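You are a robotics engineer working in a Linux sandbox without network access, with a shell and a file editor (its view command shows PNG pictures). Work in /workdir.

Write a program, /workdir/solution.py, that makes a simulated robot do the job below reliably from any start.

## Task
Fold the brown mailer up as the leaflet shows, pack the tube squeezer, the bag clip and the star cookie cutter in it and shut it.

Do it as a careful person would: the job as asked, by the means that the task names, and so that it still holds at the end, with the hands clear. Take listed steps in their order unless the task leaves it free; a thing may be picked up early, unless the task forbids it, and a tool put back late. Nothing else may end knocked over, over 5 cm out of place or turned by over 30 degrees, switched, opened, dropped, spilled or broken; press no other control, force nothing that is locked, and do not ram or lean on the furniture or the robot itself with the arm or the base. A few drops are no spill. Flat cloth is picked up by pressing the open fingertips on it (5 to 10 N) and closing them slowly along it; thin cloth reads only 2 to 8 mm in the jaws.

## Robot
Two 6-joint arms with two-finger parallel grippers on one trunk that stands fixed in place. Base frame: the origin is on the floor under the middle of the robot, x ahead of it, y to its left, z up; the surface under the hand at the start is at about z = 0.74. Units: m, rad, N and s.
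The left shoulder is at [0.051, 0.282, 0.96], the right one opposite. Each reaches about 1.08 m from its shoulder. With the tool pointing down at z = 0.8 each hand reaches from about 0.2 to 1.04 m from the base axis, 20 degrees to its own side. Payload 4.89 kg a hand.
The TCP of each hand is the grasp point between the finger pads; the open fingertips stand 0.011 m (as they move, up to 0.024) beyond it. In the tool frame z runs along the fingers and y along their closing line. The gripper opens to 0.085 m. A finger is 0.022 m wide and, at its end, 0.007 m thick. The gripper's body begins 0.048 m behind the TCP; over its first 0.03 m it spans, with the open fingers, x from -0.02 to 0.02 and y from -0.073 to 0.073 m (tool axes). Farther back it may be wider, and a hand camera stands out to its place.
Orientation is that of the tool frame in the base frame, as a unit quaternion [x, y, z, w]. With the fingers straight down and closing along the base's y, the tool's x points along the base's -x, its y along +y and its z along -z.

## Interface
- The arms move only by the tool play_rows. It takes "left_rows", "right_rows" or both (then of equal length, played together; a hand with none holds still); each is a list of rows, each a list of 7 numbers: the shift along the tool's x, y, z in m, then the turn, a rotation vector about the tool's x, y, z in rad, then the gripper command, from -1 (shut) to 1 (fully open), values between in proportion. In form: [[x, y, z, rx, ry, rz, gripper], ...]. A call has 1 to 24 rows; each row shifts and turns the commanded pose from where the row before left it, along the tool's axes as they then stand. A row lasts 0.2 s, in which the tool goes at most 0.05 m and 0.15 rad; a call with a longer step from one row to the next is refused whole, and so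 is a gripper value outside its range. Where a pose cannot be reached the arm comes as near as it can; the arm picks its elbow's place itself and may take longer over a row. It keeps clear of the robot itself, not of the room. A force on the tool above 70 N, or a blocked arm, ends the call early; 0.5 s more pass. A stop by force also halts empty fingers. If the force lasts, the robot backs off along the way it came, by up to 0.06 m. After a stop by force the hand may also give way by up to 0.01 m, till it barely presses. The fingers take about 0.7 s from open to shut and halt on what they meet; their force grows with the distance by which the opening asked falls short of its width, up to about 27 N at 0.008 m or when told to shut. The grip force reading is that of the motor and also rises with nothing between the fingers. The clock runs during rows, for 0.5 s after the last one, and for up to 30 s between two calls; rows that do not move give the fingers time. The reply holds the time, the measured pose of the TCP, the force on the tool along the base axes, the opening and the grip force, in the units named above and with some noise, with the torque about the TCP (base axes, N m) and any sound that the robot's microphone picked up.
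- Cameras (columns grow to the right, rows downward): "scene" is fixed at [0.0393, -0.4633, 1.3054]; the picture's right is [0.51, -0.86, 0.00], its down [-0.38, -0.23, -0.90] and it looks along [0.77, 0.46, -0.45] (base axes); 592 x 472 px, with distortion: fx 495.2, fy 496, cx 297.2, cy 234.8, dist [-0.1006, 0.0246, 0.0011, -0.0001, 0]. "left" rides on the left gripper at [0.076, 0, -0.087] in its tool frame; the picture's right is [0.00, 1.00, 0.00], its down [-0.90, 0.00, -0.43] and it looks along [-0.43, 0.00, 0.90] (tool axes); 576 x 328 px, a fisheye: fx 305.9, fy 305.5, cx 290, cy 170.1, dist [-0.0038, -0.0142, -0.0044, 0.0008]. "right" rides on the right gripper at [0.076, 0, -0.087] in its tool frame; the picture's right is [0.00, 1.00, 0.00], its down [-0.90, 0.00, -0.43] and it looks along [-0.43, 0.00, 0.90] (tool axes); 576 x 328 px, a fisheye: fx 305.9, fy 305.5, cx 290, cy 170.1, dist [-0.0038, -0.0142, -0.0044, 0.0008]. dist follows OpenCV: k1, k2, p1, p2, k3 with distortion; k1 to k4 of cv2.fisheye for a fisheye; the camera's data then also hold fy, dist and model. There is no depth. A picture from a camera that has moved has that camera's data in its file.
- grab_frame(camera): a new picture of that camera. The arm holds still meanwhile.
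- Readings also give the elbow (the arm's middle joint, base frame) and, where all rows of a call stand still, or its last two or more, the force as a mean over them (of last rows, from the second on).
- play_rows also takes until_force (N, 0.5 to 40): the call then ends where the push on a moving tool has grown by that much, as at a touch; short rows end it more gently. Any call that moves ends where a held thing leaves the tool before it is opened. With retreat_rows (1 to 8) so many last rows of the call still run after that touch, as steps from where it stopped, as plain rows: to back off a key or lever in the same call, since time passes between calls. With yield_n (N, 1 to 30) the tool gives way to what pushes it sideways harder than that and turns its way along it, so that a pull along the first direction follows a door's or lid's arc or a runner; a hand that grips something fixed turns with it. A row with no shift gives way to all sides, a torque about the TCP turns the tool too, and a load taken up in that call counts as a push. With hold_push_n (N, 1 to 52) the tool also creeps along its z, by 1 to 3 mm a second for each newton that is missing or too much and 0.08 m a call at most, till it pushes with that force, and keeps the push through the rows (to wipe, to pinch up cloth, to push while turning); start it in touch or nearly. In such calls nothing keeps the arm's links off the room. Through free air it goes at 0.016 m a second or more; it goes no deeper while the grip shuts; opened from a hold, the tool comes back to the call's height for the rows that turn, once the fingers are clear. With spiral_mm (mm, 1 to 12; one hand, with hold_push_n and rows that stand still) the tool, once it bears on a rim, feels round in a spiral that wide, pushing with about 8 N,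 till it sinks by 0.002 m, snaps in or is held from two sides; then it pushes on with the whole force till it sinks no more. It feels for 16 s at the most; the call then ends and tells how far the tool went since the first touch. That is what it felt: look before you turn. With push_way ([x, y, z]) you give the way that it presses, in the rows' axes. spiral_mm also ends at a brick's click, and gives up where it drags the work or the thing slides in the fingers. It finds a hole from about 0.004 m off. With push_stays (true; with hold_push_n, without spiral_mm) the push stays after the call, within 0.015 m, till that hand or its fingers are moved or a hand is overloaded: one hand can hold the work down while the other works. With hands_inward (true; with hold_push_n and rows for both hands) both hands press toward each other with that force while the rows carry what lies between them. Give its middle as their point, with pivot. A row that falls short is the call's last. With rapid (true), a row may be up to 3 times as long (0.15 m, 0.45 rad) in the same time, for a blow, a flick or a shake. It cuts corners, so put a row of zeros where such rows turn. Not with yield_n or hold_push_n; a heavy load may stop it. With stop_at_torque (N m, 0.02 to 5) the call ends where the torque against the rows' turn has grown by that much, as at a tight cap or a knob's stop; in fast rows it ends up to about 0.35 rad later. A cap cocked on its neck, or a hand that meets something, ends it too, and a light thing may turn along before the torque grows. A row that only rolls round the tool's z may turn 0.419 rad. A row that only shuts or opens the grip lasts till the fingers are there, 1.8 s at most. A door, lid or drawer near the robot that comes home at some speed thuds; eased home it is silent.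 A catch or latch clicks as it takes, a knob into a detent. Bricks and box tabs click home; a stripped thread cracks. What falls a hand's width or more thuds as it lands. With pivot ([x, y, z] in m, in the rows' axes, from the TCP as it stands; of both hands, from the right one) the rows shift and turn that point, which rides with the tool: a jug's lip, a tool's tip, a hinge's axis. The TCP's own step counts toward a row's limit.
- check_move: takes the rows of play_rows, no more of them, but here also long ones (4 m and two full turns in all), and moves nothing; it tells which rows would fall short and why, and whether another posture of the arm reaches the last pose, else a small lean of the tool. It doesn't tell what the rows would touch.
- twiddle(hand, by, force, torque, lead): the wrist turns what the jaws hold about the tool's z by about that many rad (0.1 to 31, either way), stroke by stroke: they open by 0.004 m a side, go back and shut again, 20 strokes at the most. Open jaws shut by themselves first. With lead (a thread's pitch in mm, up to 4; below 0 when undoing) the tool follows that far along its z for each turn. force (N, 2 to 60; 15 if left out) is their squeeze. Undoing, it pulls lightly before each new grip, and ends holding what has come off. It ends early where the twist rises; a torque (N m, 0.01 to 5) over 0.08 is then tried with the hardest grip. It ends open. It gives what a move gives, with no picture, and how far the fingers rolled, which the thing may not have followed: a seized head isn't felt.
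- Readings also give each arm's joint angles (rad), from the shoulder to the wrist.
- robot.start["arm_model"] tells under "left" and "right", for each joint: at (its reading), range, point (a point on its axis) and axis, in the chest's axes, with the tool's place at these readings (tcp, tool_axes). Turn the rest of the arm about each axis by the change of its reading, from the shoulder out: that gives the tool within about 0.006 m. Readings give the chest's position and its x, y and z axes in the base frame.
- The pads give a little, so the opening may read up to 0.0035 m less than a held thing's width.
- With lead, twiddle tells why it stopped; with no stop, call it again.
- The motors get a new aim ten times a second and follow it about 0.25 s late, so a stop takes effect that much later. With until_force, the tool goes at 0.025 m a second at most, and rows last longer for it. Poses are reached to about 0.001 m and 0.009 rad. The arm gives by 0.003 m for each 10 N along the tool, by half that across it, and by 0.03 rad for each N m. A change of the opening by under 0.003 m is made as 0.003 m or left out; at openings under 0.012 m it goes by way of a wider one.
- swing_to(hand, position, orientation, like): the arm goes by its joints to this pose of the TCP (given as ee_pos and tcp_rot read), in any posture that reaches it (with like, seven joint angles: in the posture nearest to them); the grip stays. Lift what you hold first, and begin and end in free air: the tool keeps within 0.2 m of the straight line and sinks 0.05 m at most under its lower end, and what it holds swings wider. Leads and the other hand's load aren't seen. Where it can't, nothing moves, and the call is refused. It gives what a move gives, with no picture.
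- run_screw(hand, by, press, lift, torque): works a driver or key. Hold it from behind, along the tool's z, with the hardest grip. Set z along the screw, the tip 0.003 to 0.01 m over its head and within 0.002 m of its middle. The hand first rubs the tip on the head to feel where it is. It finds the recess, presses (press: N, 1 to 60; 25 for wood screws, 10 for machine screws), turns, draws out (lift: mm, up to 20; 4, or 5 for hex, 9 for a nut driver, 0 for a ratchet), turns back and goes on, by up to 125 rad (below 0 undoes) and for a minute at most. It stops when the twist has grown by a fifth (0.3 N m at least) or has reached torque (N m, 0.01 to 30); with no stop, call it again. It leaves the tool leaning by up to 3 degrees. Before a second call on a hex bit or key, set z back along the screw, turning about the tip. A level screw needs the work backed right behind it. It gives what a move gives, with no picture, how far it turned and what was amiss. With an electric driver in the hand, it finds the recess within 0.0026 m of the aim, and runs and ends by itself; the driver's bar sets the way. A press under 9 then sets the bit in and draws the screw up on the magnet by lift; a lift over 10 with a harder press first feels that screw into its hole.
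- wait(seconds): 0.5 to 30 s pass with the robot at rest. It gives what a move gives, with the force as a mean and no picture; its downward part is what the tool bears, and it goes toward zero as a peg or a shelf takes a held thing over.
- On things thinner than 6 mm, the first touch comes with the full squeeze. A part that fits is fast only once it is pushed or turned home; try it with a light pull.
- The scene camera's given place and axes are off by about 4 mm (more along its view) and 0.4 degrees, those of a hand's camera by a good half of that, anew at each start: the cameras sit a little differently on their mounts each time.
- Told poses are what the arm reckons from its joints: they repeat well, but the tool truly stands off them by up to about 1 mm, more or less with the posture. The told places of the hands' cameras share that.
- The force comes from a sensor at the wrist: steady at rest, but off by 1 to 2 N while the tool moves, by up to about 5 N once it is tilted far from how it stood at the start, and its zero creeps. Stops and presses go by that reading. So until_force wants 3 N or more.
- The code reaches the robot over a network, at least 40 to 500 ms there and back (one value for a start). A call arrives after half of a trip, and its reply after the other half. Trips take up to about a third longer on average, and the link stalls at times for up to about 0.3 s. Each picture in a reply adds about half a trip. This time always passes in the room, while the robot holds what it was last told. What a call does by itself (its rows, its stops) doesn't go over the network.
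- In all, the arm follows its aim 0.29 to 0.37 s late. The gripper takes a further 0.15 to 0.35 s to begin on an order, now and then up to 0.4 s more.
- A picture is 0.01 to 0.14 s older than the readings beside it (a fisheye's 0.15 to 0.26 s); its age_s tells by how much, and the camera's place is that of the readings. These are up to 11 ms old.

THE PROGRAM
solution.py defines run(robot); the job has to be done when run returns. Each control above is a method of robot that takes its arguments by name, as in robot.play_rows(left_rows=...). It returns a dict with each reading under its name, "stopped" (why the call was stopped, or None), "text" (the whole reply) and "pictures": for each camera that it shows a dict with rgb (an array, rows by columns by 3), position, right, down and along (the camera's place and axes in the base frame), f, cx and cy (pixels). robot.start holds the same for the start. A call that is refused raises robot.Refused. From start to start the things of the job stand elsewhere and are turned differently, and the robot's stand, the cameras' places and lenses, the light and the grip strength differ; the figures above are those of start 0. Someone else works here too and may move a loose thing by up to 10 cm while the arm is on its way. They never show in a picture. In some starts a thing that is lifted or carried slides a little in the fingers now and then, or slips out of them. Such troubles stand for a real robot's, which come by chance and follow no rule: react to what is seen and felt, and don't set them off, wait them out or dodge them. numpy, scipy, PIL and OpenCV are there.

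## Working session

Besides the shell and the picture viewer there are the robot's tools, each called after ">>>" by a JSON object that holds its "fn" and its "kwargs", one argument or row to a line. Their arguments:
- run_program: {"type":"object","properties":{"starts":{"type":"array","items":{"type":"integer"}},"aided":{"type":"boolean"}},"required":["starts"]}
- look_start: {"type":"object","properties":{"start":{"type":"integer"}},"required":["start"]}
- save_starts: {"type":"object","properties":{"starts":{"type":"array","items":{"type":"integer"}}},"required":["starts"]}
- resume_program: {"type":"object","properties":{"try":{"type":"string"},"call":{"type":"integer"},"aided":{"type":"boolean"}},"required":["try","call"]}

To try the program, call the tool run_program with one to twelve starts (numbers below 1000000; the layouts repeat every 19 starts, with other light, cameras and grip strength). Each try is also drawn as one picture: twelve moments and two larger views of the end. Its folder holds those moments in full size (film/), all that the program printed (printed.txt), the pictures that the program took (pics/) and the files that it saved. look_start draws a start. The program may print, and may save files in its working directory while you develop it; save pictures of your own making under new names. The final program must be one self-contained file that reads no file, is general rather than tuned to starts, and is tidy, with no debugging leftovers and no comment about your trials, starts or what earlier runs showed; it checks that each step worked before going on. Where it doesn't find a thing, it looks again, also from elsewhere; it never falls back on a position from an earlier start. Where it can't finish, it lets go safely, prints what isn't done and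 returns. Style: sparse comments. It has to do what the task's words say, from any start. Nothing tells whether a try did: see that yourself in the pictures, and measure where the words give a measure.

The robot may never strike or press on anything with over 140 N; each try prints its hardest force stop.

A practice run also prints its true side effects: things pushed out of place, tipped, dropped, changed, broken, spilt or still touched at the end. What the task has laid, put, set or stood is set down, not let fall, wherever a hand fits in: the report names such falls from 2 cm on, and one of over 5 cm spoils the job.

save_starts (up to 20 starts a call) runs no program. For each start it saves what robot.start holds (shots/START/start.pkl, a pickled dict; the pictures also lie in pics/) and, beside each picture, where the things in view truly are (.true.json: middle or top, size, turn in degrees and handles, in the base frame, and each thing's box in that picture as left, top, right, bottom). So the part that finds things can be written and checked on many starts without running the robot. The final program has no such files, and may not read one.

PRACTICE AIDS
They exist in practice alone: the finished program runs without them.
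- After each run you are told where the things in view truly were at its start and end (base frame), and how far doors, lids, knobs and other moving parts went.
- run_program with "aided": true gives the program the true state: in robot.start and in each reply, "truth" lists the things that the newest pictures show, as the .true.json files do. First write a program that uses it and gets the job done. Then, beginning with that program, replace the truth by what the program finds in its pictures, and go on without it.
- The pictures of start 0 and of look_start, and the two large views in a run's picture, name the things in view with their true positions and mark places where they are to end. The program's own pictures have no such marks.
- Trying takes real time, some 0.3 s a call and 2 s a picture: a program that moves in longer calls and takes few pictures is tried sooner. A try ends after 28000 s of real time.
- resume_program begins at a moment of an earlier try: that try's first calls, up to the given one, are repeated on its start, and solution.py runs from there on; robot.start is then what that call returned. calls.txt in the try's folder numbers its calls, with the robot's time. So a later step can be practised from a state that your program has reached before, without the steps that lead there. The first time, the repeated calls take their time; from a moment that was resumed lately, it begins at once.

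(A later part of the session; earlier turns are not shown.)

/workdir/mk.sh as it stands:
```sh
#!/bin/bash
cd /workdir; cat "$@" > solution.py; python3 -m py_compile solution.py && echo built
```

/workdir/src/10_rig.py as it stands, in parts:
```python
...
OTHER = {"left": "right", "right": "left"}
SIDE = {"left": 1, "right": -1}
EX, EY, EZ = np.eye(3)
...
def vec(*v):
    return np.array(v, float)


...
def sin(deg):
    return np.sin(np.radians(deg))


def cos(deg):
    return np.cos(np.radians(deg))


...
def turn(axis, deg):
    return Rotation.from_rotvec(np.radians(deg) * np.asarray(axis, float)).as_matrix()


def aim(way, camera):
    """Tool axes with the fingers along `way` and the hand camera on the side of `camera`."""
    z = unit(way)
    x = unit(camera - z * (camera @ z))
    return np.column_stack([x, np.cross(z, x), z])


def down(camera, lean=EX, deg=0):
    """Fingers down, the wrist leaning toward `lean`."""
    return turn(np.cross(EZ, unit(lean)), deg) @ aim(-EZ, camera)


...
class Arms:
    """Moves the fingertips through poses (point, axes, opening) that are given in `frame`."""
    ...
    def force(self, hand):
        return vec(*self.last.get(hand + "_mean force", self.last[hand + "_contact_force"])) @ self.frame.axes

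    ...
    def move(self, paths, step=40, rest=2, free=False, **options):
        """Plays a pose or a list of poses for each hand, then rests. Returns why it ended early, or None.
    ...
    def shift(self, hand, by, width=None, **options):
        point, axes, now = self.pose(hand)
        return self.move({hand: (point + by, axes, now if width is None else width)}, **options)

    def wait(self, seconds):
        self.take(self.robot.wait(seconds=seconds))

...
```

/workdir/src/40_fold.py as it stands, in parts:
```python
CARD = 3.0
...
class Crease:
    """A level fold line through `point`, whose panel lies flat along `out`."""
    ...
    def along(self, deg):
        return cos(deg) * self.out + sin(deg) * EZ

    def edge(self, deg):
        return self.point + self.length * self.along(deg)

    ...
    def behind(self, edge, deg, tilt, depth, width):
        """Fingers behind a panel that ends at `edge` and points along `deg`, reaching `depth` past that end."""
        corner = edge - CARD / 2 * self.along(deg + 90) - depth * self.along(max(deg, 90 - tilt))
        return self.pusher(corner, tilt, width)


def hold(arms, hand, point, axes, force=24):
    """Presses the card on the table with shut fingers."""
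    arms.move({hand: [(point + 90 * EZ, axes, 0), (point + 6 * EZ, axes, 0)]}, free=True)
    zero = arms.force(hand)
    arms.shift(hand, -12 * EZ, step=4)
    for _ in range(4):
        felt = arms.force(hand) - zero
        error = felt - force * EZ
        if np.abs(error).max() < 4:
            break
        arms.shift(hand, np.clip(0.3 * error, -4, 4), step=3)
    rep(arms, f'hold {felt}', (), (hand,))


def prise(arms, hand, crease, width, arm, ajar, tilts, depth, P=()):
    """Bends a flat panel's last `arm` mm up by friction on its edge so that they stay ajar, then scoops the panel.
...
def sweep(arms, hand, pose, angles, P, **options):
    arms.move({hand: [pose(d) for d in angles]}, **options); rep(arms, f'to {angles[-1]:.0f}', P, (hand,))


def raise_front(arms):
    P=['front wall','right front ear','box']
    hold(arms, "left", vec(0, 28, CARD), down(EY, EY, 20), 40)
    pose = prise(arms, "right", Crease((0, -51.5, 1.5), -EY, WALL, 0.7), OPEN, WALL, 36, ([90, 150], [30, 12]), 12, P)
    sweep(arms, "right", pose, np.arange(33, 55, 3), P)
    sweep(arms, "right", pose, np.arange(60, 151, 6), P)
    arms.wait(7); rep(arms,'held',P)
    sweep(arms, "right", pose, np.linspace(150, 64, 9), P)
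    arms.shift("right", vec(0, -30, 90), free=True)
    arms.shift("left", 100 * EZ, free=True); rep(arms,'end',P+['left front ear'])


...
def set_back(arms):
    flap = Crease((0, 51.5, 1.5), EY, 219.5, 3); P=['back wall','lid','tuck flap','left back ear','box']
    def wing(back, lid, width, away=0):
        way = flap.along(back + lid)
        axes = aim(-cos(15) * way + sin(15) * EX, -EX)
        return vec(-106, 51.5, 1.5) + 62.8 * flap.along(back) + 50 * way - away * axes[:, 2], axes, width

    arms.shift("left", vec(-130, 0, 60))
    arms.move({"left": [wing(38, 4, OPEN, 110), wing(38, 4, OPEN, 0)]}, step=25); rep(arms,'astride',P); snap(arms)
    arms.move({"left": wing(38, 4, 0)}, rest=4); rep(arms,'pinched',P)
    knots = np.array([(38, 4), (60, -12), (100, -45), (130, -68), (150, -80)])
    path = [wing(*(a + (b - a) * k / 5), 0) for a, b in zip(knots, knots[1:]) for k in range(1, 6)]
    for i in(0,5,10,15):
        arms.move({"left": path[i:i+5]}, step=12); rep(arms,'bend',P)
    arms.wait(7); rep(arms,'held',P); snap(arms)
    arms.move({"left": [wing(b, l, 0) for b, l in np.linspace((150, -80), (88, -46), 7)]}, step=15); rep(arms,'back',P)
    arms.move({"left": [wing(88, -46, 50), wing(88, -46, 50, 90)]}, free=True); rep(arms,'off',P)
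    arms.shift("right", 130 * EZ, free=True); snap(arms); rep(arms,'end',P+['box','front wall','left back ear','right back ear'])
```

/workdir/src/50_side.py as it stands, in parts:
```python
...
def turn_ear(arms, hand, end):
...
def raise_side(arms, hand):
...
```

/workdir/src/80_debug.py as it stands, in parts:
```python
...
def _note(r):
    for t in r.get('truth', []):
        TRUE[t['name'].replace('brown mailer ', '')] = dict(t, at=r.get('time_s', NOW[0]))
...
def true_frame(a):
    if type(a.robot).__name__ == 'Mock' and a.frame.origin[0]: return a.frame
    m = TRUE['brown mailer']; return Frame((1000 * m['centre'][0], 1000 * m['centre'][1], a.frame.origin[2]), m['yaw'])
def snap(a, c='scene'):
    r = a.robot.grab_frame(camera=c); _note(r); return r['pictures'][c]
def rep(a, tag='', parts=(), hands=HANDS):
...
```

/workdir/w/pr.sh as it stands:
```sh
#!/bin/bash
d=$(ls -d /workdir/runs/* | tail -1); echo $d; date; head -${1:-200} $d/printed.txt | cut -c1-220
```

```bash
cd /workdir && sed -n '/^def raise_side/,/^def roll_side/p' runs/027_start4/solution.py
```

```text
def raise_side(arms, hand):
    out = -SIDE[hand] * EX; s = 'right' if out[0] > 0 else 'left'
    P = [s + ' outer wall', s + ' wall top', s + ' inner wall', 'front wall', 'back wall', s + ' front ear', s + ' back ear']
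    side = Crease(93.4 * out + 1.5 * EZ, out, 129.6, 4.5)
    pose = prise(arms, hand, side, 60, 64, 50, ([0], [32]), 20, P)
    sweep(arms, hand, pose, np.arange(33, 52, 3), P)
    sweep(arms, hand, pose, np.arange(55, 91, 5), P); snap(arms)

    def over(deg):
        tilt = np.interp(deg, [90, 170], [32, 10])
        return side.behind(side.point + 63 * EZ + 66.7 * side.along(deg), deg, tilt, 20, 60)

    sweep(arms, hand, over, np.arange(100, 131, 10), P)
    sweep(arms, hand, over, np.arange(140, 181, 10), P); snap(arms)
    arms.move({hand: [(x * out + z * EZ, down(out), 60) for x, z in ((66, 70), (82, 70), (82, 63))]}, step=4); rep(arms, 'pressed', P, (hand,))
    arms.wait(4); rep(arms, 'held', P, (hand,))
    arms.shift(hand, 8 * EZ, rest=0)
    arms.move({hand: [over(d) for d in (160, 140, 120)] + [pose(d) for d in (85, 70)]}, step=25)
    arms.shift(hand, 50 * out + 20 * EZ, free=True); rep(arms, 'off', P, (hand,)); snap(arms)


def roll_side(arms, hand):
```

```bash
cd /workdir && python3 - <<'EOF'
s=open('src/50_side.py').read()
i=s.index('def raise_side')
s=s[:i]+'''def raise_side(arms, hand):
    out = -SIDE[hand] * EX; s = 'right' if out[0] > 0 else 'left'
    P = [s + ' outer wall', s + ' wall top', s + ' inner wall', 'front wall', 'back wall', 'box']
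    side = Crease(93.4 * out + 1.5 * EZ, out, 129.6, 4.5)
    pose = prise(arms, hand, side, 60, 64, 50, ([0], [32]), 20, P)
    sweep(arms, hand, pose, np.arange(33, 52, 3), P)
    sweep(arms, hand, pose, np.arange(55, 91, 5), P)

    def over(deg):
        tilt = np.interp(deg, [90, 170], [32, 10])
        return side.behind(side.point + 63 * EZ + 66.7 * side.along(deg), deg, tilt, 20, 60)

    sweep(arms, hand, over, np.arange(100, 131, 10), P)
    sweep(arms, hand, over, np.arange(140, 181, 10), P)
    arms.wait(4); rep(arms, 'held', P, (hand,))
    arms.move({hand: [over(d) for d in (160, 140, 120)] + [pose(d) for d in (85, 70)]}, step=25)
    arms.shift(hand, 50 * out + 20 * EZ, free=True); snap(arms); rep(arms, 'off', P, (hand,))


def roll_side(arms, hand):
    out = -SIDE[hand] * EX; s = 'right' if out[0] > 0 else 'left'
    P = [s + ' outer wall', s + ' wall top', s + ' inner wall', 'front wall', 'back wall', 'box']
    side = Crease(93.4 * out + 1.5 * EZ, out, 63)
    slant = down(-EY, -EY, 36)

    def pose(wall, fold, clear=0):
        lean = np.interp(fold, [90, 180], [40, 0])
        across, normal = side.along(-lean), side.along(wall + fold - 90)
        tip = side.edge(wall) + 6.7 * side.along(wall + min(fold - 20, 90)) + np.interp(fold, [100, 180], [30, 46]) * side.along(wall + fold)
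        tip += (1.5 + 7.5 * max(across @ normal, 0) + clear) * normal
        width = (94.9 - tip @ out) / cos(lean)
        width = width if fold >= 90 else 52
        return tip + width / 2 * across + 6.5 * side.along(90 - lean) + 20 * EY, turn(np.cross(EZ, out), lean) @ slant, width

    arms.move({hand: [pose(48, 70, 50), pose(48, 70, 10)]}, step=25); rep(arms, 'before', P, (hand,)); snap(arms)
    for leg in ([(58, 72), (68, 76), (78, 80), (86, 85), (90, 90)], [(90, f) for f in (100, 110, 120)], [(90, f) for f in (130, 140, 150)], [(90, f) for f in (160, 170, 180)]):
        arms.move({hand: [pose(*k) for k in leg]}, step=10); rep(arms, f'roll {leg[-1]}', P, (hand,))
    point, axes, _ = pose(90, 180)
    arms.heard = ""
    arms.move({hand: (point, axes, 8)}, rest=3); rep(arms, 'squeezed', P, (hand,))
    arms.shift(hand, -12 * EZ, step=3); rep(arms, 'down', P, (hand,))
    while "click" not in arms.heard and arms.force(hand)[2] < 48 and arms.pose(hand)[0][2] > -12:
        arms.shift(hand, -3 * EZ, step=2); rep(arms, 'down', P, (hand,))
    arms.move({hand: (vec(*point[:2], 20), axes, 30)}, step=5, rest=3); rep(arms, 'opened', P, (hand,))
    arms.shift(hand, 90 * EZ, free=True); rep(arms, 'off', P, (hand,))
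'''
open('src/50_side.py','w').write(s)
EOF
cat > src/x5.py <<'EOF'

def run(robot):
    a=Arms(robot); _note(robot.start); snap(a); a.frame=true_frame(a)
    a.shift('left',130*EZ,free=True); a.move({'left':(vec(-230,60,150),down(-EX,-EX,30),0),'right':(vec(120,0,150),down(EX,EX,15),0)},free=True)
    snap(a); a.frame=true_frame(a)
    hold(a,'right',vec(30,0,CARD),down(EX,EX,15),38)
    turn_ear(a,'left',1); turn_ear(a,'left',-1); snap(a)
    a.shift('left',vec(0,0,80))
    rep(a,'ears',['box','front wall','back wall','lid','left front ear','left back ear'])
    a.frame=true_frame(a)
    a.shift('left',vec(-80,0,0))
    raise_side(a,'left'); a.frame=true_frame(a); roll_side(a,'left'); snap(a,'left'); snap(a)
    a.shift('right',130*EZ,free=True)
    a.move({'left':(vec(-260,0,220),down(-EY),60),'right':(vec(200,0,220),down(-EY),60)},free=True); snap(a); snap(a,'left'); snap(a,'right')
    rep(a,'end',['box','front wall','back wall','lid'])
EOF
./mk.sh src/10_rig.py src/40_fold.py src/50_side.py src/80_debug.py src/x5.py; python3 w/mock.py 4 .573 .1 -88 | grep -E '!!|done' | head -30
```

```text
built
mock done t=163 calls=85
```

>>> {"fn": "resume_program", "kwargs": {
  "try": "030_start4",
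  "call": 197,
  "aided": true
}}

```text
start 4: the program ran to its end; ended at 591 s after 65 calls; force stops 0; side effects: none; picture: runs/031_start4/film.png
truly, at the start (base frame, m): brown mailer middle [0.616, -0.037, 0.741], turned -101.0 degrees; tube squeezer middle [0.724, -0.266, 0.748], turned 28.0 degrees; brown mailer inside top [0.62, -0.038, 0.743], turned -101.0 degrees; bag clip middle [0.76, 0.167, 0.748], turned 44.0 degrees; star cookie cutter middle [0.602, 0.307, 0.748], turned 109.0 degrees; brown mailer right inner wall middle [0.58, -0.228, 0.741], turned to -0.0 degrees (shut 90.0, open 0.0); brown mailer right wall top middle [0.586, -0.194, 0.741], turned to -0.0 degrees (shut 90.0, open 0.0); brown mailer right front ear middle [0.515, -0.133, 0.741], turned to -0.0 degrees (shut 90.0, open 0.0); brown mailer right outer wall middle [0.593, -0.16, 0.741], turned to -0.0 degrees (shut 90.0, open 0.0); brown mailer left inner wall middle [0.653, 0.153, 0.741], turned to -0.0 degrees (shut 90.0, open 0.0); brown mailer right back ear middle [0.675, -0.163, 0.741], turned to 0.0 degrees (shut 90.0, open 0.0); brown mailer left wall top middle [0.647, 0.119, 0.741], turned to -0.0 degrees (shut 90.0, open 0.0); brown mailer left front ear middle [0.558, 0.088, 0.741], turned to -0.0 degrees (shut 90.0, open 0.0); brown mailer left outer wall middle [0.64, 0.085, 0.741], turned to -0.0 degrees (shut 90.0, open 0.0); brown mailer front wall middle [0.535, -0.022, 0.741], turned to 0.0 degrees (shut 90.0, open 0.0); brown mailer left back ear middle [0.718, 0.058, 0.741], turned to 0.0 degrees (shut 90.0, open 0.0)
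truly, at the end (base frame, m): brown mailer middle [0.573, 0.099, 0.741], turned -88.0 degrees; tube squeezer middle [0.56, -0.42, 0.748], turned 0.0 degrees; brown mailer inside top [0.577, 0.099, 0.743], turned -88.0 degrees; bag clip middle [0.561, 0.56, 0.748], turned 0.0 degrees; star cookie cutter middle [0.661, 0.559, 0.748], turned 179.0 degrees; brown mailer right lid wing middle [0.664, -0.003, 0.84], turned to 0.1 degrees (shut 90.0, open 0.0); brown mailer right wall top middle [0.577, 0.009, 0.805], turned to 83.2 degrees (shut 90.0, open 0.0); brown mailer left lid wing middle [0.655, 0.207, 0.84], turned to 0.0 degrees (shut 90.0, open 0.0); brown mailer right outer wall middle [0.577, 0.006, 0.773], turned to 89.6 degrees (shut 90.0, open 0.0); brown mailer right inner wall middle [0.576, 0.013, 0.775], turned to 96.1 degrees (shut 90.0, open 0.0); brown mailer right front ear middle [0.547, 0.008, 0.772], turned to 89.4 degrees (shut 90.0, open 0.0); brown mailer right back ear middle [0.606, 0.01, 0.772], turned to 89.4 degrees (shut 90.0, open 0.0); brown mailer left wall top middle [0.57, 0.189, 0.805], turned to 84.4 degrees (shut 90.0, open 0.0); brown mailer tuck flap middle [0.713, 0.105, 0.897], turned to 1.0 degrees (shut 90.0, open 0.0); brown mailer lid middle [0.66, 0.102, 0.841], turned to -43.4 degrees (shut 90.0, open 0.0); brown mailer left outer wall middle [0.569, 0.193, 0.773], turned to 89.6 degrees (shut 90.0, open 0.0)
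truly, parts that move: brown mailer right inner wall turns from 90 (shut) to 0 (open) degrees: -0 at the start, -0 to 121.2 on the way, 96.1 at the end; brown mailer right wall top turns from 90 (shut) to 0 (open) degrees: -0 at the start, -0 to 84.5 on the way, 83.2 at the end; brown mailer right front ear turns from 90 (shut) to 0 (open) degrees: -0 at the start, -0 to 90 on the way, 89.4 at the end; brown mailer right outer wall turns from 90 (shut) to 0 (open) degrees: -0 at the start, -0 to 90.4 on the way, 89.6 at the end; brown mailer left inner wall turns from 90 (shut) to 0 (open) degrees: -0 at the start, -0 to 122.9 on the way, 94.9 at the end; brown mailer right back ear turns from 90 (shut) to 0 (open) degrees: 0 at the start, 0 to 89.4 on the way, 89.4 at the end; brown mailer left wall top turns from 90 (shut) to 0 (open) degrees: -0 at the start, -0 to 84.4 on the way, 84.4 at the end; brown mailer left front ear turns from 90 (shut) to 0 (open) degrees: -0 at the start, -9.6 to 162.8 on the way, 89.4 at the end
=533 l:[-206.9   -0.    45.9] F[-1.4  0.7 -0.7] w59.7 low=11.4 lwt=6.9 liw=29.9 fw=88.5 bw=89.5 box[ 1. -0.]0
to 51 t=535 l:[-175.1    0.3   75.7] F[-2.1 -0.1 -0.2] w60.1 low=24.5 lwt=13.1 liw=42.6 fw=88.5 bw=89.5 box[ 1. -0.]0
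to 90 t=538 l:[-106.2    0.4  101.3] F[-1.5  0.6  0.8] w59.7 low=63.2 lwt=12.4 liw=47.2 fw=88.5 bw=89.5 box[ 1. -0.]0
to 130 t=540 l:[-76.8   0.3  98.3] F[-1.   1.2  0.7] w60.1 low=83.8 lwt=10.3 liw=43.7 fw=88.5 bw=89.5 box[ 1. -0.]0
to 180 t=542 l:[-59.4   0.6  66.3] F[-0.5 -0.2  4.6] w60.1 low=90.4 lwt=35.0 liw=74.4 fw=88.5 bw=89.5 box[0. 0.]0
held t=547 l:[-59.5   0.7  65.9] F[-0.1  0.5  4.5] w60.1 low=90.4 lwt=35.6 liw=75.0 fw=88.5 bw=89.5 box[0. 0.]0
off t=551 l:[-191.6   -0.2  113.8] F[-1.2 -0.  -0.2] w59.7 low=50.3 lwt=17.8 liw=42.0 fw=88.5 bw=89.5 box[0. 0.]0
before t=557 l:[-157.3   19.9   76.1] F[-0.9  0.4 -1.9] w53.4 low=50.3 lwt=17.8 liw=42.0 fw=88.5 bw=89.5 box[0. 0.]0
roll (90, 90) t=561 l:[-80.2  20.5  58.1] F[-1.4 -0.1 -0.5] w49.9 low=90.4 lwt=28.8 liw=63.4 fw=88.6 bw=89.5 box[0. 0.]0
roll (90, 120) t=563 l:[-78.2  20.   45.8] F[-0.1  0.6 -0.2] w43.3 low=90.3 lwt=34.6 liw=87.5 fw=88.6 bw=89.5 box[0. 0.]0
  NOTE 565 ['stopped in row 5 (left hand): the held thing left the tool; the commanded pose is now the measured one']
roll (90, 150) t=566 l:[-81.6  19.6  34.1] F[-1.3  1.  -3.1] w31.6 low=88.0 lwt=31.2 liw=116.4 fw=88.6 bw=89.5 box[0. 0.]0
roll (90, 180) t=568 l:[-88.7  19.9  29.5] F[ 3.4 -0.   5.3] w10.9 low=90.4 lwt=53.8 liw=122.9 fw=88.6 bw=89.5 box[ 1. -0.]0
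squeezed t=570 l:[-89.4  19.8  28. ] F[1.5 0.9 2.6] w9.4 low=90.4 lwt=59.3 liw=120.2 fw=88.7 bw=89.5 box[ 1. -0.]0
down t=572 l:[-89.4  19.7  20.7] F[ 2.1 -0.1 13.4] w9.4 low=90.4 lwt=60.9 liw=118.7 fw=88.7 bw=89.6 box[ 1. -0.]0
down t=574 l:[-89.3  19.6  17.7] F[ 2.   0.1 13.1] w9.4 low=90.4 lwt=61.4 liw=118.3 fw=88.7 bw=89.6 box[ 1. -0.]0
down t=576 l:[-89.5  19.6  16.9] F[ 1.8  0.  18.1] w9.4 low=90.3 lwt=63.0 liw=116.8 fw=88.7 bw=89.6 box[ 1. -0.]0
  NOTE 577 ['heard: click']
down t=577 l:[-89.5  19.7  15. ] F[-1.  -1.1 20.9] w9.7 low=89.8 lwt=80.5 liw=99.9 fw=88.9 bw=89.6 box[ 1. -0.]0
opened t=580 l:[-90.2  19.6  20.7] F[ 0.7  0.8 -2.3] w29.6 low=89.6 lwt=84.4 liw=94.9 fw=89.2 bw=89.6 box[ 1. -0.]0
off t=581 l:[-90.1  19.4 110.9] F[ 0.3 -0.6 -2.4] w29.6 low=89.6 lwt=84.4 liw=94.9 fw=89.3 bw=89.6 box[ 1. -0.]0
end t=590 l:[-259.6    0.2  220.2] F[ 1.  -0.6  0.1] w60.8 r:[200.3   0.2 220.8] F[-0.8 -0.5 -0.1] w60.5 box[ 1. -0.]0 fw=89.3? bw=89.6? l=-43.4
```

```bash
cd /workdir && cat > src/60_lid.py <<'EOF'


LID = Crease((0, 51.5, 64.3), EY, 99.7)


def fold_wing(arms, hand, lid):
    out = -SIDE[hand] * EX; P = [('right' if out[0] > 0 else 'left') + ' lid wing', 'lid', 'box']
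    up, inward = LID.along(lid), LID.along(lid + 90)

    def along(deg):
        return cos(deg) * out + sin(deg) * inward

    def pose(deg, clear=0, give=1):
        tilt = np.interp(deg, [0, 60, 160], [58, 35, 12])
        edge = LID.point + 82.2 * out + 31 * up + 44 * along(deg) + give * 10 * cos(deg) * inward
        corner = edge + 1.5 * along(deg - 90) - np.interp(deg + tilt, [60, 110], [18, 11]) * along(max(deg, 90 - tilt))
        return corner + (11 + clear) * along(-tilt), aim(-cos(25) * along(90 - tilt) - sin(25) * up, along(-tilt)), 0

    start = pose(0, 12, 0)
    arms.move({hand: [(start[0] + 50 * out + 50 * EZ, *start[1:]), (start[0] + 40 * out, *start[1:]), start]}, step=25); rep(arms, 'behind', P, (hand,))
    for a, b in ((0, 20), (30, 50), (60, 90), (100, 130), (140, 150), (160, 170)):
        arms.move({hand: [pose(d) for d in range(a, b + 1, 10)]}, step=10); rep(arms, f'wing {b}', P, (hand,))
    arms.wait(5); rep(arms, 'held', P, (hand,))
    arms.move({hand: [pose(d) for d in range(160, 79, -20)] + [pose(80, 50)]}, step=20, free=True); rep(arms, 'off', P, (hand,))


def hold_rim(arms, hand):
    out = -SIDE[hand] * EX
    hold(arms, hand, 99.5 * out + vec(0, 0, 65), down(out, out, 20), 34, -5 * out)


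def fold_flap(arms, hand, lid):
    out = -SIDE[hand] * EX; P = ['tuck flap', 'lid', 'left lid wing', 'right lid wing', 'box']

    def pose(deg, width, r=27, lid=lid):
        return LID.edge(lid) + r * LID.along(deg), aim(-LID.along(deg), out), width

    first = LID.edge(lid) + 27 * LID.along(lid) + 9 * LID.along(-15), *pose(75, 54)[1:]
    arms.move({hand: [(first[0] + 80 * LID.along(75), *first[1:]), first]}, step=25); rep(arms, 'astride', P, (hand,))
    arms.move({hand: pose(75, 0)}, rest=4, step=5); rep(arms, 'pinched', P, (hand,))
    for a, b in ((80, 110), (120, 140), (150, 160)):
        arms.move({hand: [pose(d, 0) for d in range(a, b + 1, 10)]}, step=10); rep(arms, f'flap {b}', P, (hand,))
    arms.wait(4); rep(arms, 'held', P, (hand,))
    arms.move({hand: [pose(d, 0) for d in range(150, 114, -5)]}, step=15); rep(arms, 'back', P, (hand,))
    arms.move({hand: [pose(115, 40), pose(115, 40, 85)]}, free=True); rep(arms, 'off', P, (hand,))


def shut_lid(arms, hand, lid):
    out = -SIDE[hand] * EX; P = ['tuck flap', 'lid', 'left lid wing', 'right lid wing', 'box']

    def pose(lid, flap, clear=0):
        """Fingers down: the near one bears on the flap, the far one comes to bear on the lid."""
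        near = LID.edge(lid) + 33 * LID.along(lid + flap) + (1.5 + clear) * LID.along(lid + flap - 90)
        near += 7 * EY * (lid + flap < 180)
        width = 60
        if lid > 110:
            width = np.clip(LID.point[1] + (near[2] - LID.point[2] - 1.5 / -cos(lid)) * cos(lid) / sin(lid) - near[1], 20, 60)
        return near + width / 2 * EY, down(out), width

    knots = np.array([(lid, 68), (70, 76), (90, 84), (110, 96), (125, 108), (140, 113), (149, 113)])
    arms.move({hand: [(pose(lid, 68, 14)[0] + 50 * EZ, down(out), 60), pose(lid, 68, 14)]}, step=25); rep(arms, 'behind', P, (hand,))
    for a, b in zip(knots, knots[1:]):
        arms.move({hand: [pose(*(a + (b - a) * k / 4)) for k in range(1, 5)]}, step=8); rep(arms, f'lid {b}', P, (hand,))
    snap(arms)
    for y, z in ((-16, 78), (-22, 74), (-34, 72), (-50, 70), (-60, 67), (-60, 64), (-60, 61)):
        arms.move({hand: (vec(0, y, z), down(out), 60)}, step=4); rep(arms, 'down', P, (hand,))
    arms.wait(5); snap(arms); rep(arms, 'held', P, (hand,))
    arms.shift(hand, 100 * EZ, free=True, step=10); rep(arms, 'off', P, (hand,))
EOF
python3 - <<'EOF'
s=open('/workdir/src/40_fold.py').read()
s=s.replace("def hold(arms, hand, point, axes, force=24):","def hold(arms, hand, point, axes, force=24, sideways=0):").replace("error = felt - force * EZ","error = felt - force * EZ + sideways")
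open('/workdir/src/40_fold.py','w').write(s)
EOF
cat > src/x5.py <<'EOF'

def run(robot):
    a=Arms(robot); _note(robot.start); snap(a); a.frame=true_frame(a); lid=46.5
    for h in ('right','left'):
        o=OTHER[h]; out=-SIDE[o]*EX
        a.move({o:(150*out+150*EZ,down(out,out,15),0),h:(-200*out+vec(0,40,170),down(-out,-out,30),0)},free=True)
        hold(a,o,35*out+CARD*EZ,down(out,out,15),34)
        fold_wing(a,h,lid); snap(a)
        a.shift(o,140*EZ,free=True)
    a.move({'right':(vec(150,60,250),down(EX),54),'left':(vec(-130,0,160),down(-EX,-EX,20),0)},free=True); snap(a); a.frame=true_frame(a)
    hold_rim(a,'left')
    fold_flap(a,'right',lid); snap(a)
    shut_lid(a,'right',lid)
    a.shift('left',vec(-60,0,100),free=True); a.wait(10); snap(a); snap(a,'right'); rep(a,'end',['lid','tuck flap','left lid wing','right lid wing','box'])
EOF
./mk.sh src/10_rig.py src/40_fold.py src/50_side.py src/60_lid.py src/80_debug.py src/x5.py; python3 w/mock.py 4 .573 .1 -88 | grep -E -A1 '!!|done' | cut -c1-150 | head -30; tail -3 runs/031_start4/calls.txt
```

```text
built
  !! call 46 t=92: right falls short [ 0.1  0.1  0.2  0.4 -0.7  0. ] q=[ 0.5  1.4  0.   0.2  0.8  1.5 -1.2]
  !! call 46 t=92: right low 0.724 part 2
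astride t=94 r:[  0.  147.4 153.9] F[0. 0. 0.] w54.0 tf=None? l=None? llw=None? rlw=None? box[0. 0.]0
  !! call 47 t=94: right falls short [ 0.1  0.1  0.   1.  -2.7 -0.1] q=[ 0.3  1.9  0.   0.  -1.1  1.4 -1.4]
  !! call 47 t=94: right low 0.571 part 12
pinched t=97 r:[  0.  127.1 162.7] F[0. 0. 0.] w0.0 tf=None? l=None? llw=None? rlw=None? box[0. 0.]0
  !! call 48 t=97: right falls short [ 0.2  0.1  0.   1.8 -2.4 -0.2] q=[ 0.6  1.9  0.   0.  -1.1  1.8 -1.1]
  !! call 48 t=97: right low 0.571 part 12
  !! call 48 t=97: right wrist near singular q=[ 0.2  1.1  0.   1.4 -1.1 -0.1 -1.3]
flap 110 t=99 r:[ -0.  110.9 162. ] F[0. 0. 0.] w0.0 tf=None? l=None? llw=None? rlw=None? box[0. 0.]0
  !! call 49 t=99: right falls short [ 0.3  0.2 -0.3 -1.2  1.6 -0. ] q=[ 0.6  0.6  0.   2.6 -1.1  1.6 -1.1]
flap 140 t=102 r:[  0.   99.4 154. ] F[0. 0. 0.] w0.0 tf=None? l=None? llw=None? rlw=None? box[0. 0.]0
  !! call 50 t=102: right falls short [ 0.2  0.2 -0.1 -0.9  1.   0. ] q=[ 0.7  0.9  0.   2.1 -1.1  2.  -1.1]
  !! call 50 t=102: right low 0.731 part 14
flap 160 t=104 r:[  0.   94.8 145.9] F[0. 0. 0.] w0.0 tf=None? l=None? llw=None? rlw=None? box[0. 0.]0
--
  !! call 52 t=108: right falls short [ 0.2  0.2 -0.1 -0.8  0.9  0. ] q=[ 0.7  1.   0.   1.9 -1.1  2.2 -1.2]
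back t=111 r:[  0.  108.7 161.1] F[0. 0. 0.] w0.0 tf=None? l=None? llw=None? rlw=None? box[0. 0.]0
  !! call 53 t=111: right falls short [ 0.3  0.3 -0.2 -1.   1.3  0.1] q=[ 0.6  0.3  0.   2.4 -1.1  1.7 -1.1]
off t=113 r:[  0.   84.2 213.7] F[0. 0. 0.] w40.0 tf=None? l=None? llw=None? rlw=None? box[0. 0.]0
  !! call 55 t=113: right falls short [ 0.4  0.3 -0.3 -1.1  1.8  0.2] q=[ 0.8  0.4  0.   2.6 -1.1  2.1 -0.9]
behind t=115 r:[ -0.  157.5 173.1] F[0. 0. 0.] w60.0 tf=None? l=None? llw=None? rlw=None? box[0. 0.]0
  !! call 56 t=115: right falls short [ 0.5  0.3 -0.3 -1.4  1.7  0.6] q=[ 0.1  0.2  0.   2.9 -1.1  1.5 -0.3]
lid [70. 76.] t=118 r:[  0.   96.1 177.7] F[0. 0. 0.] w60.0 tf=None? l=None? llw=None? rlw=None? box[0. 0.]0
  !! call 57 t=118: right falls short [ 0.1  0.2 -0.3 -0.3  0.2 -0. ] q=[-2.3 -1.1  0.   0.2 -1.1  1.6  2.4]
lid [90. 84.] t=121 r:[  0.   55.8 168.9] F[0. 0. 0.] w60.0 tf=None? l=None? llw=None? rlw=None? box[0. 0.]0
  !! call 58 t=121: right falls short [ 0.1  0.1 -0.2 -0.1  0.1  0. ] q=[-2.2 -0.8  0.   0.  -1.1  1.6  2.5]
lid [110.  96.] t=124 r:[  0.   17.1 144.9] F[0. 0. 0.] w60.0 tf=None? l=None? llw=None? rlw=None? box[0. 0.]0
  !! call 59 t=124: right falls short [ 0.   0.1 -0.1  0.  -0.  -0. ] q=[-2.2 -1.   0.   0.  -1.1  1.6  2.5]
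  !! call 59 t=125: arms 0.005 (np.int64(12), np.int64(14))
260 589.8 s grab_frame
261 590.1 s grab_frame
262 590.4 s grab_frame
```

```bash
cd /workdir && python3 - <<'EOF'
s=open('/workdir/src/60_lid.py').read()
i=s.index('def fold_flap'); j=s.index('def shut_lid')
s=s[:i]+'''def fold_flap(arms, hand, lid):
    out = -SIDE[hand] * EX; P = ['tuck flap', 'lid', 'left lid wing', 'right lid wing', 'box']

    def pose(deg, width, r=27, lid=lid):
        return LID.edge(lid) + r * LID.along(deg) + 20 * out, aim(-LID.along(deg), out), width

    first = pose(lid, 0)[0] + 12 * LID.along(-8), *pose(82, 64)[1:]
    arms.move({hand: [(first[0] + 130 * out + 10 * EZ, *first[1:]), (first[0] + 80 * out, *first[1:]), first]}, step=25); rep(arms, 'astride', P, (hand,))
    arms.move({hand: pose(82, 0)}, rest=4, step=5); rep(arms, 'pinched', P, (hand,))
    for a, b in ((90, 110), (120, 140), (150, 160)):
        arms.move({hand: [pose(d, 0) for d in range(a, b + 1, 10)]}, step=10); rep(arms, f'flap {b}', P, (hand,))
    arms.wait(4); rep(arms, 'held', P, (hand,))
    arms.move({hand: [pose(d, 0) for d in range(150, 114, -5)]}, step=15); rep(arms, 'back', P, (hand,))
    arms.move({hand: [pose(115, 40), pose(115, 40, 75)]}, free=True); rep(arms, 'off', P, (hand,))


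'''+s[j:]
s=s.replace("(pose(lid, 68, 14)[0] + 50 * EZ, down(out), 60)","(pose(lid, 68, 14)[0] + 34 * EZ, down(out), 60)")
open('/workdir/src/60_lid.py','w').write(s)
s=open('/workdir/src/x5.py').read()
i=s.index("    a.move({'right':(vec(150,60,250)")
s=s[:i]+'''    a.move({'left':(vec(-170,120,170),down(-EX),64),'right':(vec(130,0,160),down(EX,EX,20),0)},free=True); snap(a); a.frame=true_frame(a)
    hold_rim(a,'right')
    fold_flap(a,'left',lid); snap(a)
    shut_lid(a,'left',lid)
    a.shift('right',vec(60,0,100),free=True); a.wait(10); snap(a); snap(a,'left'); rep(a,'end',['lid','tuck flap','left lid wing','right lid wing','box'])
'''
open('/workdir/src/x5.py','w').write(s)
EOF
./mk.sh src/10_rig.py src/40_fold.py src/50_side.py src/60_lid.py src/80_debug.py src/x5.py; for b in ".573 .1 -88" ".66 .12 -90" ".46 .12 -90"; do echo == $b; python3 w/mock.py 4 $b | grep -E -A1 '!!|done' | cut -c1-130 | head -12; done
```

```text
built
== .573 .1 -88
mock done t=162 calls=76
== .66 .12 -90
mock done t=162 calls=76
== .46 .12 -90
mock done t=162 calls=76
```

>>> {"fn": "resume_program", "kwargs": {
  "try": "031_start4",
  "call": 262,
  "aided": true
}}

```text
start 4: the program ran to its end; ended at 757 s after 73 calls; force stops 0; side effects: none; picture: runs/032_start4/film.png
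truly, at the start (base frame, m): brown mailer middle [0.616, -0.037, 0.741], turned -101.0 degrees; tube squeezer middle [0.724, -0.266, 0.748], turned 28.0 degrees; brown mailer inside top [0.62, -0.038, 0.743], turned -101.0 degrees; bag clip middle [0.76, 0.167, 0.748], turned 44.0 degrees; star cookie cutter middle [0.602, 0.307, 0.748], turned 109.0 degrees; brown mailer right inner wall middle [0.58, -0.228, 0.741], turned to -0.0 degrees (shut 90.0, open 0.0); brown mailer right wall top middle [0.586, -0.194, 0.741], turned to -0.0 degrees (shut 90.0, open 0.0); brown mailer right front ear middle [0.515, -0.133, 0.741], turned to -0.0 degrees (shut 90.0, open 0.0); brown mailer right outer wall middle [0.593, -0.16, 0.741], turned to -0.0 degrees (shut 90.0, open 0.0); brown mailer left inner wall middle [0.653, 0.153, 0.741], turned to -0.0 degrees (shut 90.0, open 0.0); brown mailer right back ear middle [0.675, -0.163, 0.741], turned to 0.0 degrees (shut 90.0, open 0.0); brown mailer left wall top middle [0.647, 0.119, 0.741], turned to -0.0 degrees (shut 90.0, open 0.0); brown mailer left front ear middle [0.558, 0.088, 0.741], turned to -0.0 degrees (shut 90.0, open 0.0); brown mailer left outer wall middle [0.64, 0.085, 0.741], turned to -0.0 degrees (shut 90.0, open 0.0); brown mailer front wall middle [0.535, -0.022, 0.741], turned to 0.0 degrees (shut 90.0, open 0.0); brown mailer left back ear middle [0.718, 0.058, 0.741], turned to 0.0 degrees (shut 90.0, open 0.0)
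truly, at the end (base frame, m): tube squeezer middle [0.56, -0.42, 0.748], turned 0.0 degrees; bag clip middle [0.561, 0.56, 0.748], turned 0.0 degrees; brown mailer lid middle [0.539, 0.099, 0.802], turned to 91.5 degrees (shut 90.0, open 0.0); brown mailer right wall top middle [0.558, 0.011, 0.805], turned to 82.9 degrees (shut 90.0, open 0.0); brown mailer left wall top middle [0.519, 0.187, 0.805], turned to 83.6 degrees (shut 90.0, open 0.0); brown mailer front wall middle [0.488, 0.088, 0.773], turned to 89.2 degrees (shut 90.0, open 0.0); brown mailer tuck flap middle [0.491, 0.089, 0.772], turned to 88.1 degrees (shut 90.0, open 0.0); brown mailer left lid wing middle [0.523, 0.176, 0.779], turned to 99.7 degrees (shut 90.0, open 0.0); brown mailer right lid wing middle [0.557, 0.023, 0.779], turned to 98.1 degrees (shut 90.0, open 0.0); brown mailer back wall middle [0.588, 0.11, 0.773], turned to 91.2 degrees (shut 90.0, open 0.0); brown mailer right outer wall middle [0.559, 0.008, 0.773], turned to 89.6 degrees (shut 90.0, open 0.0); brown mailer left inner wall middle [0.52, 0.184, 0.775], turned to 95.7 degrees (shut 90.0, open 0.0); brown mailer right inner wall middle [0.557, 0.015, 0.775], turned to 96.4 degrees (shut 90.0, open 0.0); brown mailer left outer wall middle [0.519, 0.191, 0.773], turned to 89.6 degrees (shut 90.0, open 0.0); leaflet middle [0.985, -0.178, 0.873], turned -104.0 degrees
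truly, parts that move: brown mailer right inner wall turns from 90 (shut) to 0 (open) degrees: -0 at the start, -0 to 96.4 on the way, 96.4 at the end; brown mailer right wall top turns from 90 (shut) to 0 (open) degrees: -0 at the start, -0 to 83.9 on the way, 82.9 at the end; brown mailer right front ear turns from 90 (shut) to 0 (open) degrees: -0 at the start, -0 to 89.5 on the way, 89.4 at the end; brown mailer right outer wall turns from 90 (shut) to 0 (open) degrees: -0 at the start, -0 to 90.4 on the way, 89.6 at the end; brown mailer left inner wall turns from 90 (shut) to 0 (open) degrees: -0 at the start, -0 to 122.9 on the way, 95.7 at the end; brown mailer right back ear turns from 90 (shut) to 0 (open) degrees: 0 at the start, 0 to 90.5 on the way, 90.3 at the end; brown mailer left wall top turns from 90 (shut) to 0 (open) degrees: -0 at the start, -0 to 84.4 on the way, 83.6 at the end; brown mailer left front ear turns from 90 (shut) to 0 (open) degrees: -0 at the start, -9.6 to 162.8 on the way, 89.4 at the end
llw=100.0 rlw=98.2 box[-1.  0.]0
flap 160 t=692 l:[-19.9  94.4 147. ] F[0.2 1.1 0.4] w2.7 tf=112.5 l=-41.9 llw=100.0 rlw=98.2 box[-1.  0.]0
held t=696 l:[-20.1  94.3 147. ] F[ 0.3  1.  -0.2] w2.7 tf=112.5 l=-42.0 llw=100.0 rlw=98.2 box[-1.  0.]0
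back t=700 l:[-19.6 108.4 161.1] F[ 0.   0.  -0.7] w2.7 tf=68.7 l=-44.2 llw=100.0 rlw=98.2 box[-1.  1.]0
off t=702 l:[-19.5  87.5 204.1] F[ 0.3 -0.5 -1.6] w40.2 tf=64.9 l=-44.3 llw=100.0 rlw=98.2 box[-2.   1.1]0
behind t=705 l:[  0.7 158.  173.5] F[0.2 0.1 0.8] w60.1 tf=64.9 l=-44.3 llw=100.0 rlw=98.2 box[-2.   1.1]0
lid [70. 76.] t=708 l:[  0.2  96.7 178.4] F[0.6 0.5 0.8] w60.1 tf=73.0 l=-21.1 llw=100.0 rlw=98.2 box[-2.   1.1]0
lid [90. 84.] t=711 l:[ -0.1  56.3 169.6] F[0.5 0.6 2.3] w60.1 tf=82.6 l=-1.6 llw=99.9 rlw=98.2 box[-2.   1.1]0
lid [110.  96.] t=714 l:[  0.   17.7 146.1] F[-0.1 -0.7  1.9] w60.5 tf=90.2 l=21.8 llw=99.9 rlw=98.2 box[-2.   1.1]0
lid [125. 108.] t=716 l:[ -0.1  -6.9 121.4] F[ 0.9 -2.6  3.9] w41.0 tf=103.2 l=36.7 llw=99.8 rlw=98.2 box[-2.   1.1]0
lid [140. 113.] t=718 l:[  0.  -11.3  98. ] F[ 1.  -2.5  3.5] w51.5 tf=109.0 l=48.5 llw=99.8 rlw=98.2 box[-2.   1.1]0
lid [149. 113.] t=720 l:[ 0.2 -9.1 87. ] F[ 0.8 -2.4  8.9] w61.6 tf=110.9 l=52.8 llw=99.8 rlw=98.2 box[-2.   1.1]0
  NOTE 722 ['stopped in row 4 (left hand): the held thing left the tool; the commanded pose is now the measured one']
down t=724 l:[  0.1 -14.4  80.4] F[-1.6  0.5  7.4] w60.8 tf=105.5 l=64.4 llw=99.8 rlw=98.2 box[-2.   1.1]0
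down t=725 l:[  0.3 -20.3  75.5] F[-1.1  2.8  3.6] w60.5 tf=102.6 l=72.7 llw=99.8 rlw=98.2 box[-2.1 -1.9]1
down t=727 l:[  0.7 -32.2  72.9] F[0.7 2.5 4.1] w60.5 tf=100.0 l=77.5 llw=99.7 rlw=98.2 box[ -2.4 -11.9]5
down t=729 l:[  0.2 -49.5  69.8] F[-0.2  1.2  2.4] w60.1 tf=95.9 l=83.1 llw=99.7 rlw=98.2 box[ -2.9 -24.9]10
down t=731 l:[  1.1 -58.8  67.9] F[0.  1.4 3. ] w60.1 tf=93.7 l=85.8 llw=99.7 rlw=98.1 box[ -2.2 -32.9]10
down t=733 l:[  0.7 -59.2  64.9] F[ 1.2 -0.4  4. ] w60.1 tf=90.0 l=89.6 llw=99.7 rlw=98.1 box[ -2.2 -32.9]10
down t=734 l:[  1.  -58.8  63.4] F[-1.1 -0.4  6.8] w60.5 tf=88.1 l=91.5 llw=99.7 rlw=98.1 box[ -2.2 -32.9]10
held t=740 l:[  1.  -58.9  63.4] F[-1.  -0.4  6.8] w60.5 tf=88.1 l=91.5 llw=99.7 rlw=98.1 box[ -2.2 -32.9]10
off t=744 l:[  0.2 -59.5 160.7] F[ 0.3 -0.2 -0.6] w59.7 tf=88.1 l=91.5 llw=99.7 rlw=98.1 box[ -2.2 -32.9]10
end t=756 l:[  0.3 -59.3 160.5] F[ 0.1  0.2 -1. ] w59.7 r:[159.   -0.4 159.7] F[ 0.1 -0.9  0. ] w0.0 l=91.5 tf=88.1 llw=99.7 rlw=98.1 box[ -2.2 -32.9]10
```

```bash
cd /workdir && w/pr.sh 42 | cut -c1-170
```

```text
/workdir/runs/032_start4
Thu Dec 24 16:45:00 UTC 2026
hold [-1.8 -2.7 30.6] t=603 l:[-34.8   0.2   4.5] F[-1.2 -2.3 30.7] w0.0
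behind t=606 r:[123.3  94.2  66.2] F[ 1.7 -0.8  1. ] w0.0 rlw=0.1 l=-43.4? box[0. 0.]0
wing 20 t=609 r:[118.2  69.6  89.8] F[ 3.4  0.4 -0.7] w0.0 rlw=23.6 l=-43.4? box[0. 0.]0
wing 50 t=611 r:[111.6  56.8 101.7] F[ 2.8  1.1 -0.9] w0.0 rlw=48.4 l=-43.4? box[0. 0.]0
wing 90 t=613 r:[ 94.   51.9 107.2] F[ 3.4 -0.   0.8] w0.0 rlw=88.1 l=-43.4? box[0. 0.]0
wing 130 t=615 r:[72.2 60.  99.3] F[ 2.5 -0.7  1.6] w0.0 rlw=138.7 l=-42.3 box[0. 0.]0
wing 150 t=616 r:[64.6 67.  92.3] F[ 1.7 -0.7  1.3] w0.0 rlw=157.7 l=-48.4 box[0. 0.]0
wing 170 t=618 r:[60.9 75.4 84.5] F[ 1.9 -1.7  1.9] w0.0 rlw=168.5 l=-57.5 box[0. 0.]0
held t=624 r:[60.8 75.5 84.5] F[ 1.6 -1.4  2. ] w0.0 rlw=168.5 l=-57.5 box[0. 0.]0
off t=627 r:[141.4  70.3  89.4] F[ 1.  -1.   0.1] w0.0 rlw=99.9 l=-57.5? box[0. 0.]0
hold [-0.2 -0.9 31.2] t=640 r:[35.5 -0.2  4.6] F[-0.2 -1.5 31.4] w0.0
behind t=645 l:[-122.9   94.8   65.5] F[-1.4  0.1 -0.3] w0.0 llw=0.0 l=-46.0? box[0. 0.]0
wing 20 t=647 l:[-118.3   70.1   89.3] F[-1.8  0.5 -1.9] w0.0 llw=27.7 l=-46.0? box[0. 0.]0
wing 50 t=649 l:[-111.4   57.1  101.5] F[-2.6  0.5 -2.6] w0.0 llw=53.7 l=-46.0? box[0. 0.]0
wing 90 t=651 l:[-94.2  53.5 107.1] F[-2.8 -0.3 -0.1] w0.0 llw=90.0 l=-40.1 box[0. 0.]0
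wing 130 t=653 l:[-72.8  61.2  98.8] F[-1.8 -0.7 -0.1] w0.0 llw=138.8 l=-45.0 box[0. 0.]0
wing 150 t=655 l:[-64.5  68.6  91.9] F[-1.3 -1.3 -0.2] w0.0 llw=160.2 l=-49.4 box[0. 0.]0
wing 170 t=657 l:[-60.8  76.2  84.6] F[-1.5 -1.7  1.5] w0.0 llw=168.6 l=-59.4 box[0. 0.]0
held t=662 l:[-60.7  76.2  84.6] F[-0.9 -1.2  1.9] w0.0 llw=168.6 l=-59.4 box[0. 0.]0
off t=665 l:[-141.9   70.5   89.1] F[-0.3  0.1 -0.6] w0.0 llw=100.0 l=-59.4? box[0. 0.]0
hold [ 6.2 -3.4 30.9] t=679 r:[98.  -0.1 62.1] F[ 6.3 -4.  31.1] w0.0
astride t=682 l:[-19.7 150.5 154.3] F[ 0.8 -0.3  0.3] w64.4 tf=0.9 l=-45.8 llw=100.0 rlw=98.2 box[-1.  0.]0
pinched t=685 l:[-19.7 123.3 164. ] F[ 1.4 -0.5  2.6] w3.1 tf=33.2 l=-41.9 llw=100.0 rlw=98.2 box[-1.  0.]0
flap 110 t=687 l:[-19.6 110.1 163.6] F[1.  0.1 2.4] w3.1 tf=61.2 l=-41.1 llw=100.0 rlw=98.2 box[-1.  0.]0
flap 140 t=690 l:[-19.9  98.9 155.3] F[0.3 0.2 1.4] w3.1 tf=92.3 l=-41.4 llw=100.0 rlw=98.2 box[-1.  0.]0
flap 160 t=692 l:[-19.9  94.4 147. ] F[0.2 1.1 0.4] w2.7 tf=112.5 l=-41.9 llw=100.0 rlw=98.2 box[-1.  0.]0
held t=696 l:[-20.1  94.3 147. ] F[ 0.3  1.  -0.2] w2.7 tf=112.5 l=-42.0 llw=100.0 rlw=98.2 box[-1.  0.]0
back t=700 l:[-19.6 108.4 161.1] F[ 0.   0.  -0.7] w2.7 tf=68.7 l=-44.2 llw=100.0 rlw=98.2 box[-1.  1.]0
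off t=702 l:[-19.5  87.5 204.1] F[ 0.3 -0.5 -1.6] w40.2 tf=64.9 l=-44.3 llw=100.0 rlw=98.2 box[-2.   1.1]0
behind t=705 l:[  0.7 158.  173.5] F[0.2 0.1 0.8] w60.1 tf=64.9 l=-44.3 llw=100.0 rlw=98.2 box[-2.   1.1]0
lid [70. 76.] t=708 l:[  0.2  96.7 178.4] F[0.6 0.5 0.8] w60.1 tf=73.0 l=-21.1 llw=100.0 rlw=98.2 box[-2.   1.1]0
lid [90. 84.] t=711 l:[ -0.1  56.3 169.6] F[0.5 0.6 2.3] w60.1 tf=82.6 l=-1.6 llw=99.9 rlw=98.2 box[-2.   1.1]0
lid [110.  96.] t=714 l:[  0.   17.7 146.1] F[-0.1 -0.7  1.9] w60.5 tf=90.2 l=21.8 llw=99.9 rlw=98.2 box[-2.   1.1]0
lid [125. 108.] t=716 l:[ -0.1  -6.9 121.4] F[ 0.9 -2.6  3.9] w41.0 tf=103.2 l=36.7 llw=99.8 rlw=98.2 box[-2.   1.1]0
lid [140. 113.] t=718 l:[  0.  -11.3  98. ] F[ 1.  -2.5  3.5] w51.5 tf=109.0 l=48.5 llw=99.8 rlw=98.2 box[-2.   1.1]0
lid [149. 113.] t=720 l:[ 0.2 -9.1 87. ] F[ 0.8 -2.4  8.9] w61.6 tf=110.9 l=52.8 llw=99.8 rlw=98.2 box[-2.   1.1]0
  NOTE 722 ['stopped in row 4 (left hand): the held thing left the tool; the commanded pose is now the measured one']
down t=724 l:[  0.1 -14.4  80.4] F[-1.6  0.5  7.4] w60.8 tf=105.5 l=64.4 llw=99.8 rlw=98.2 box[-2.   1.1]0
down t=725 l:[  0.3 -20.3  75.5] F[-1.1  2.8  3.6] w60.5 tf=102.6 l=72.7 llw=99.8 rlw=98.2 box[-2.1 -1.9]1
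down t=727 l:[  0.7 -32.2  72.9] F[0.7 2.5 4.1] w60.5 tf=100.0 l=77.5 llw=99.7 rlw=98.2 box[ -2.4 -11.9]5
down t=729 l:[  0.2 -49.5  69.8] F[-0.2  1.2  2.4] w60.1 tf=95.9 l=83.1 llw=99.7 rlw=98.2 box[ -2.9 -24.9]10
down t=731 l:[  1.1 -58.8  67.9] F[0.  1.4 3. ] w60.1 tf=93.7 l=85.8 llw=99.7 rlw=98.1 box[ -2.2 -32.9]10
```

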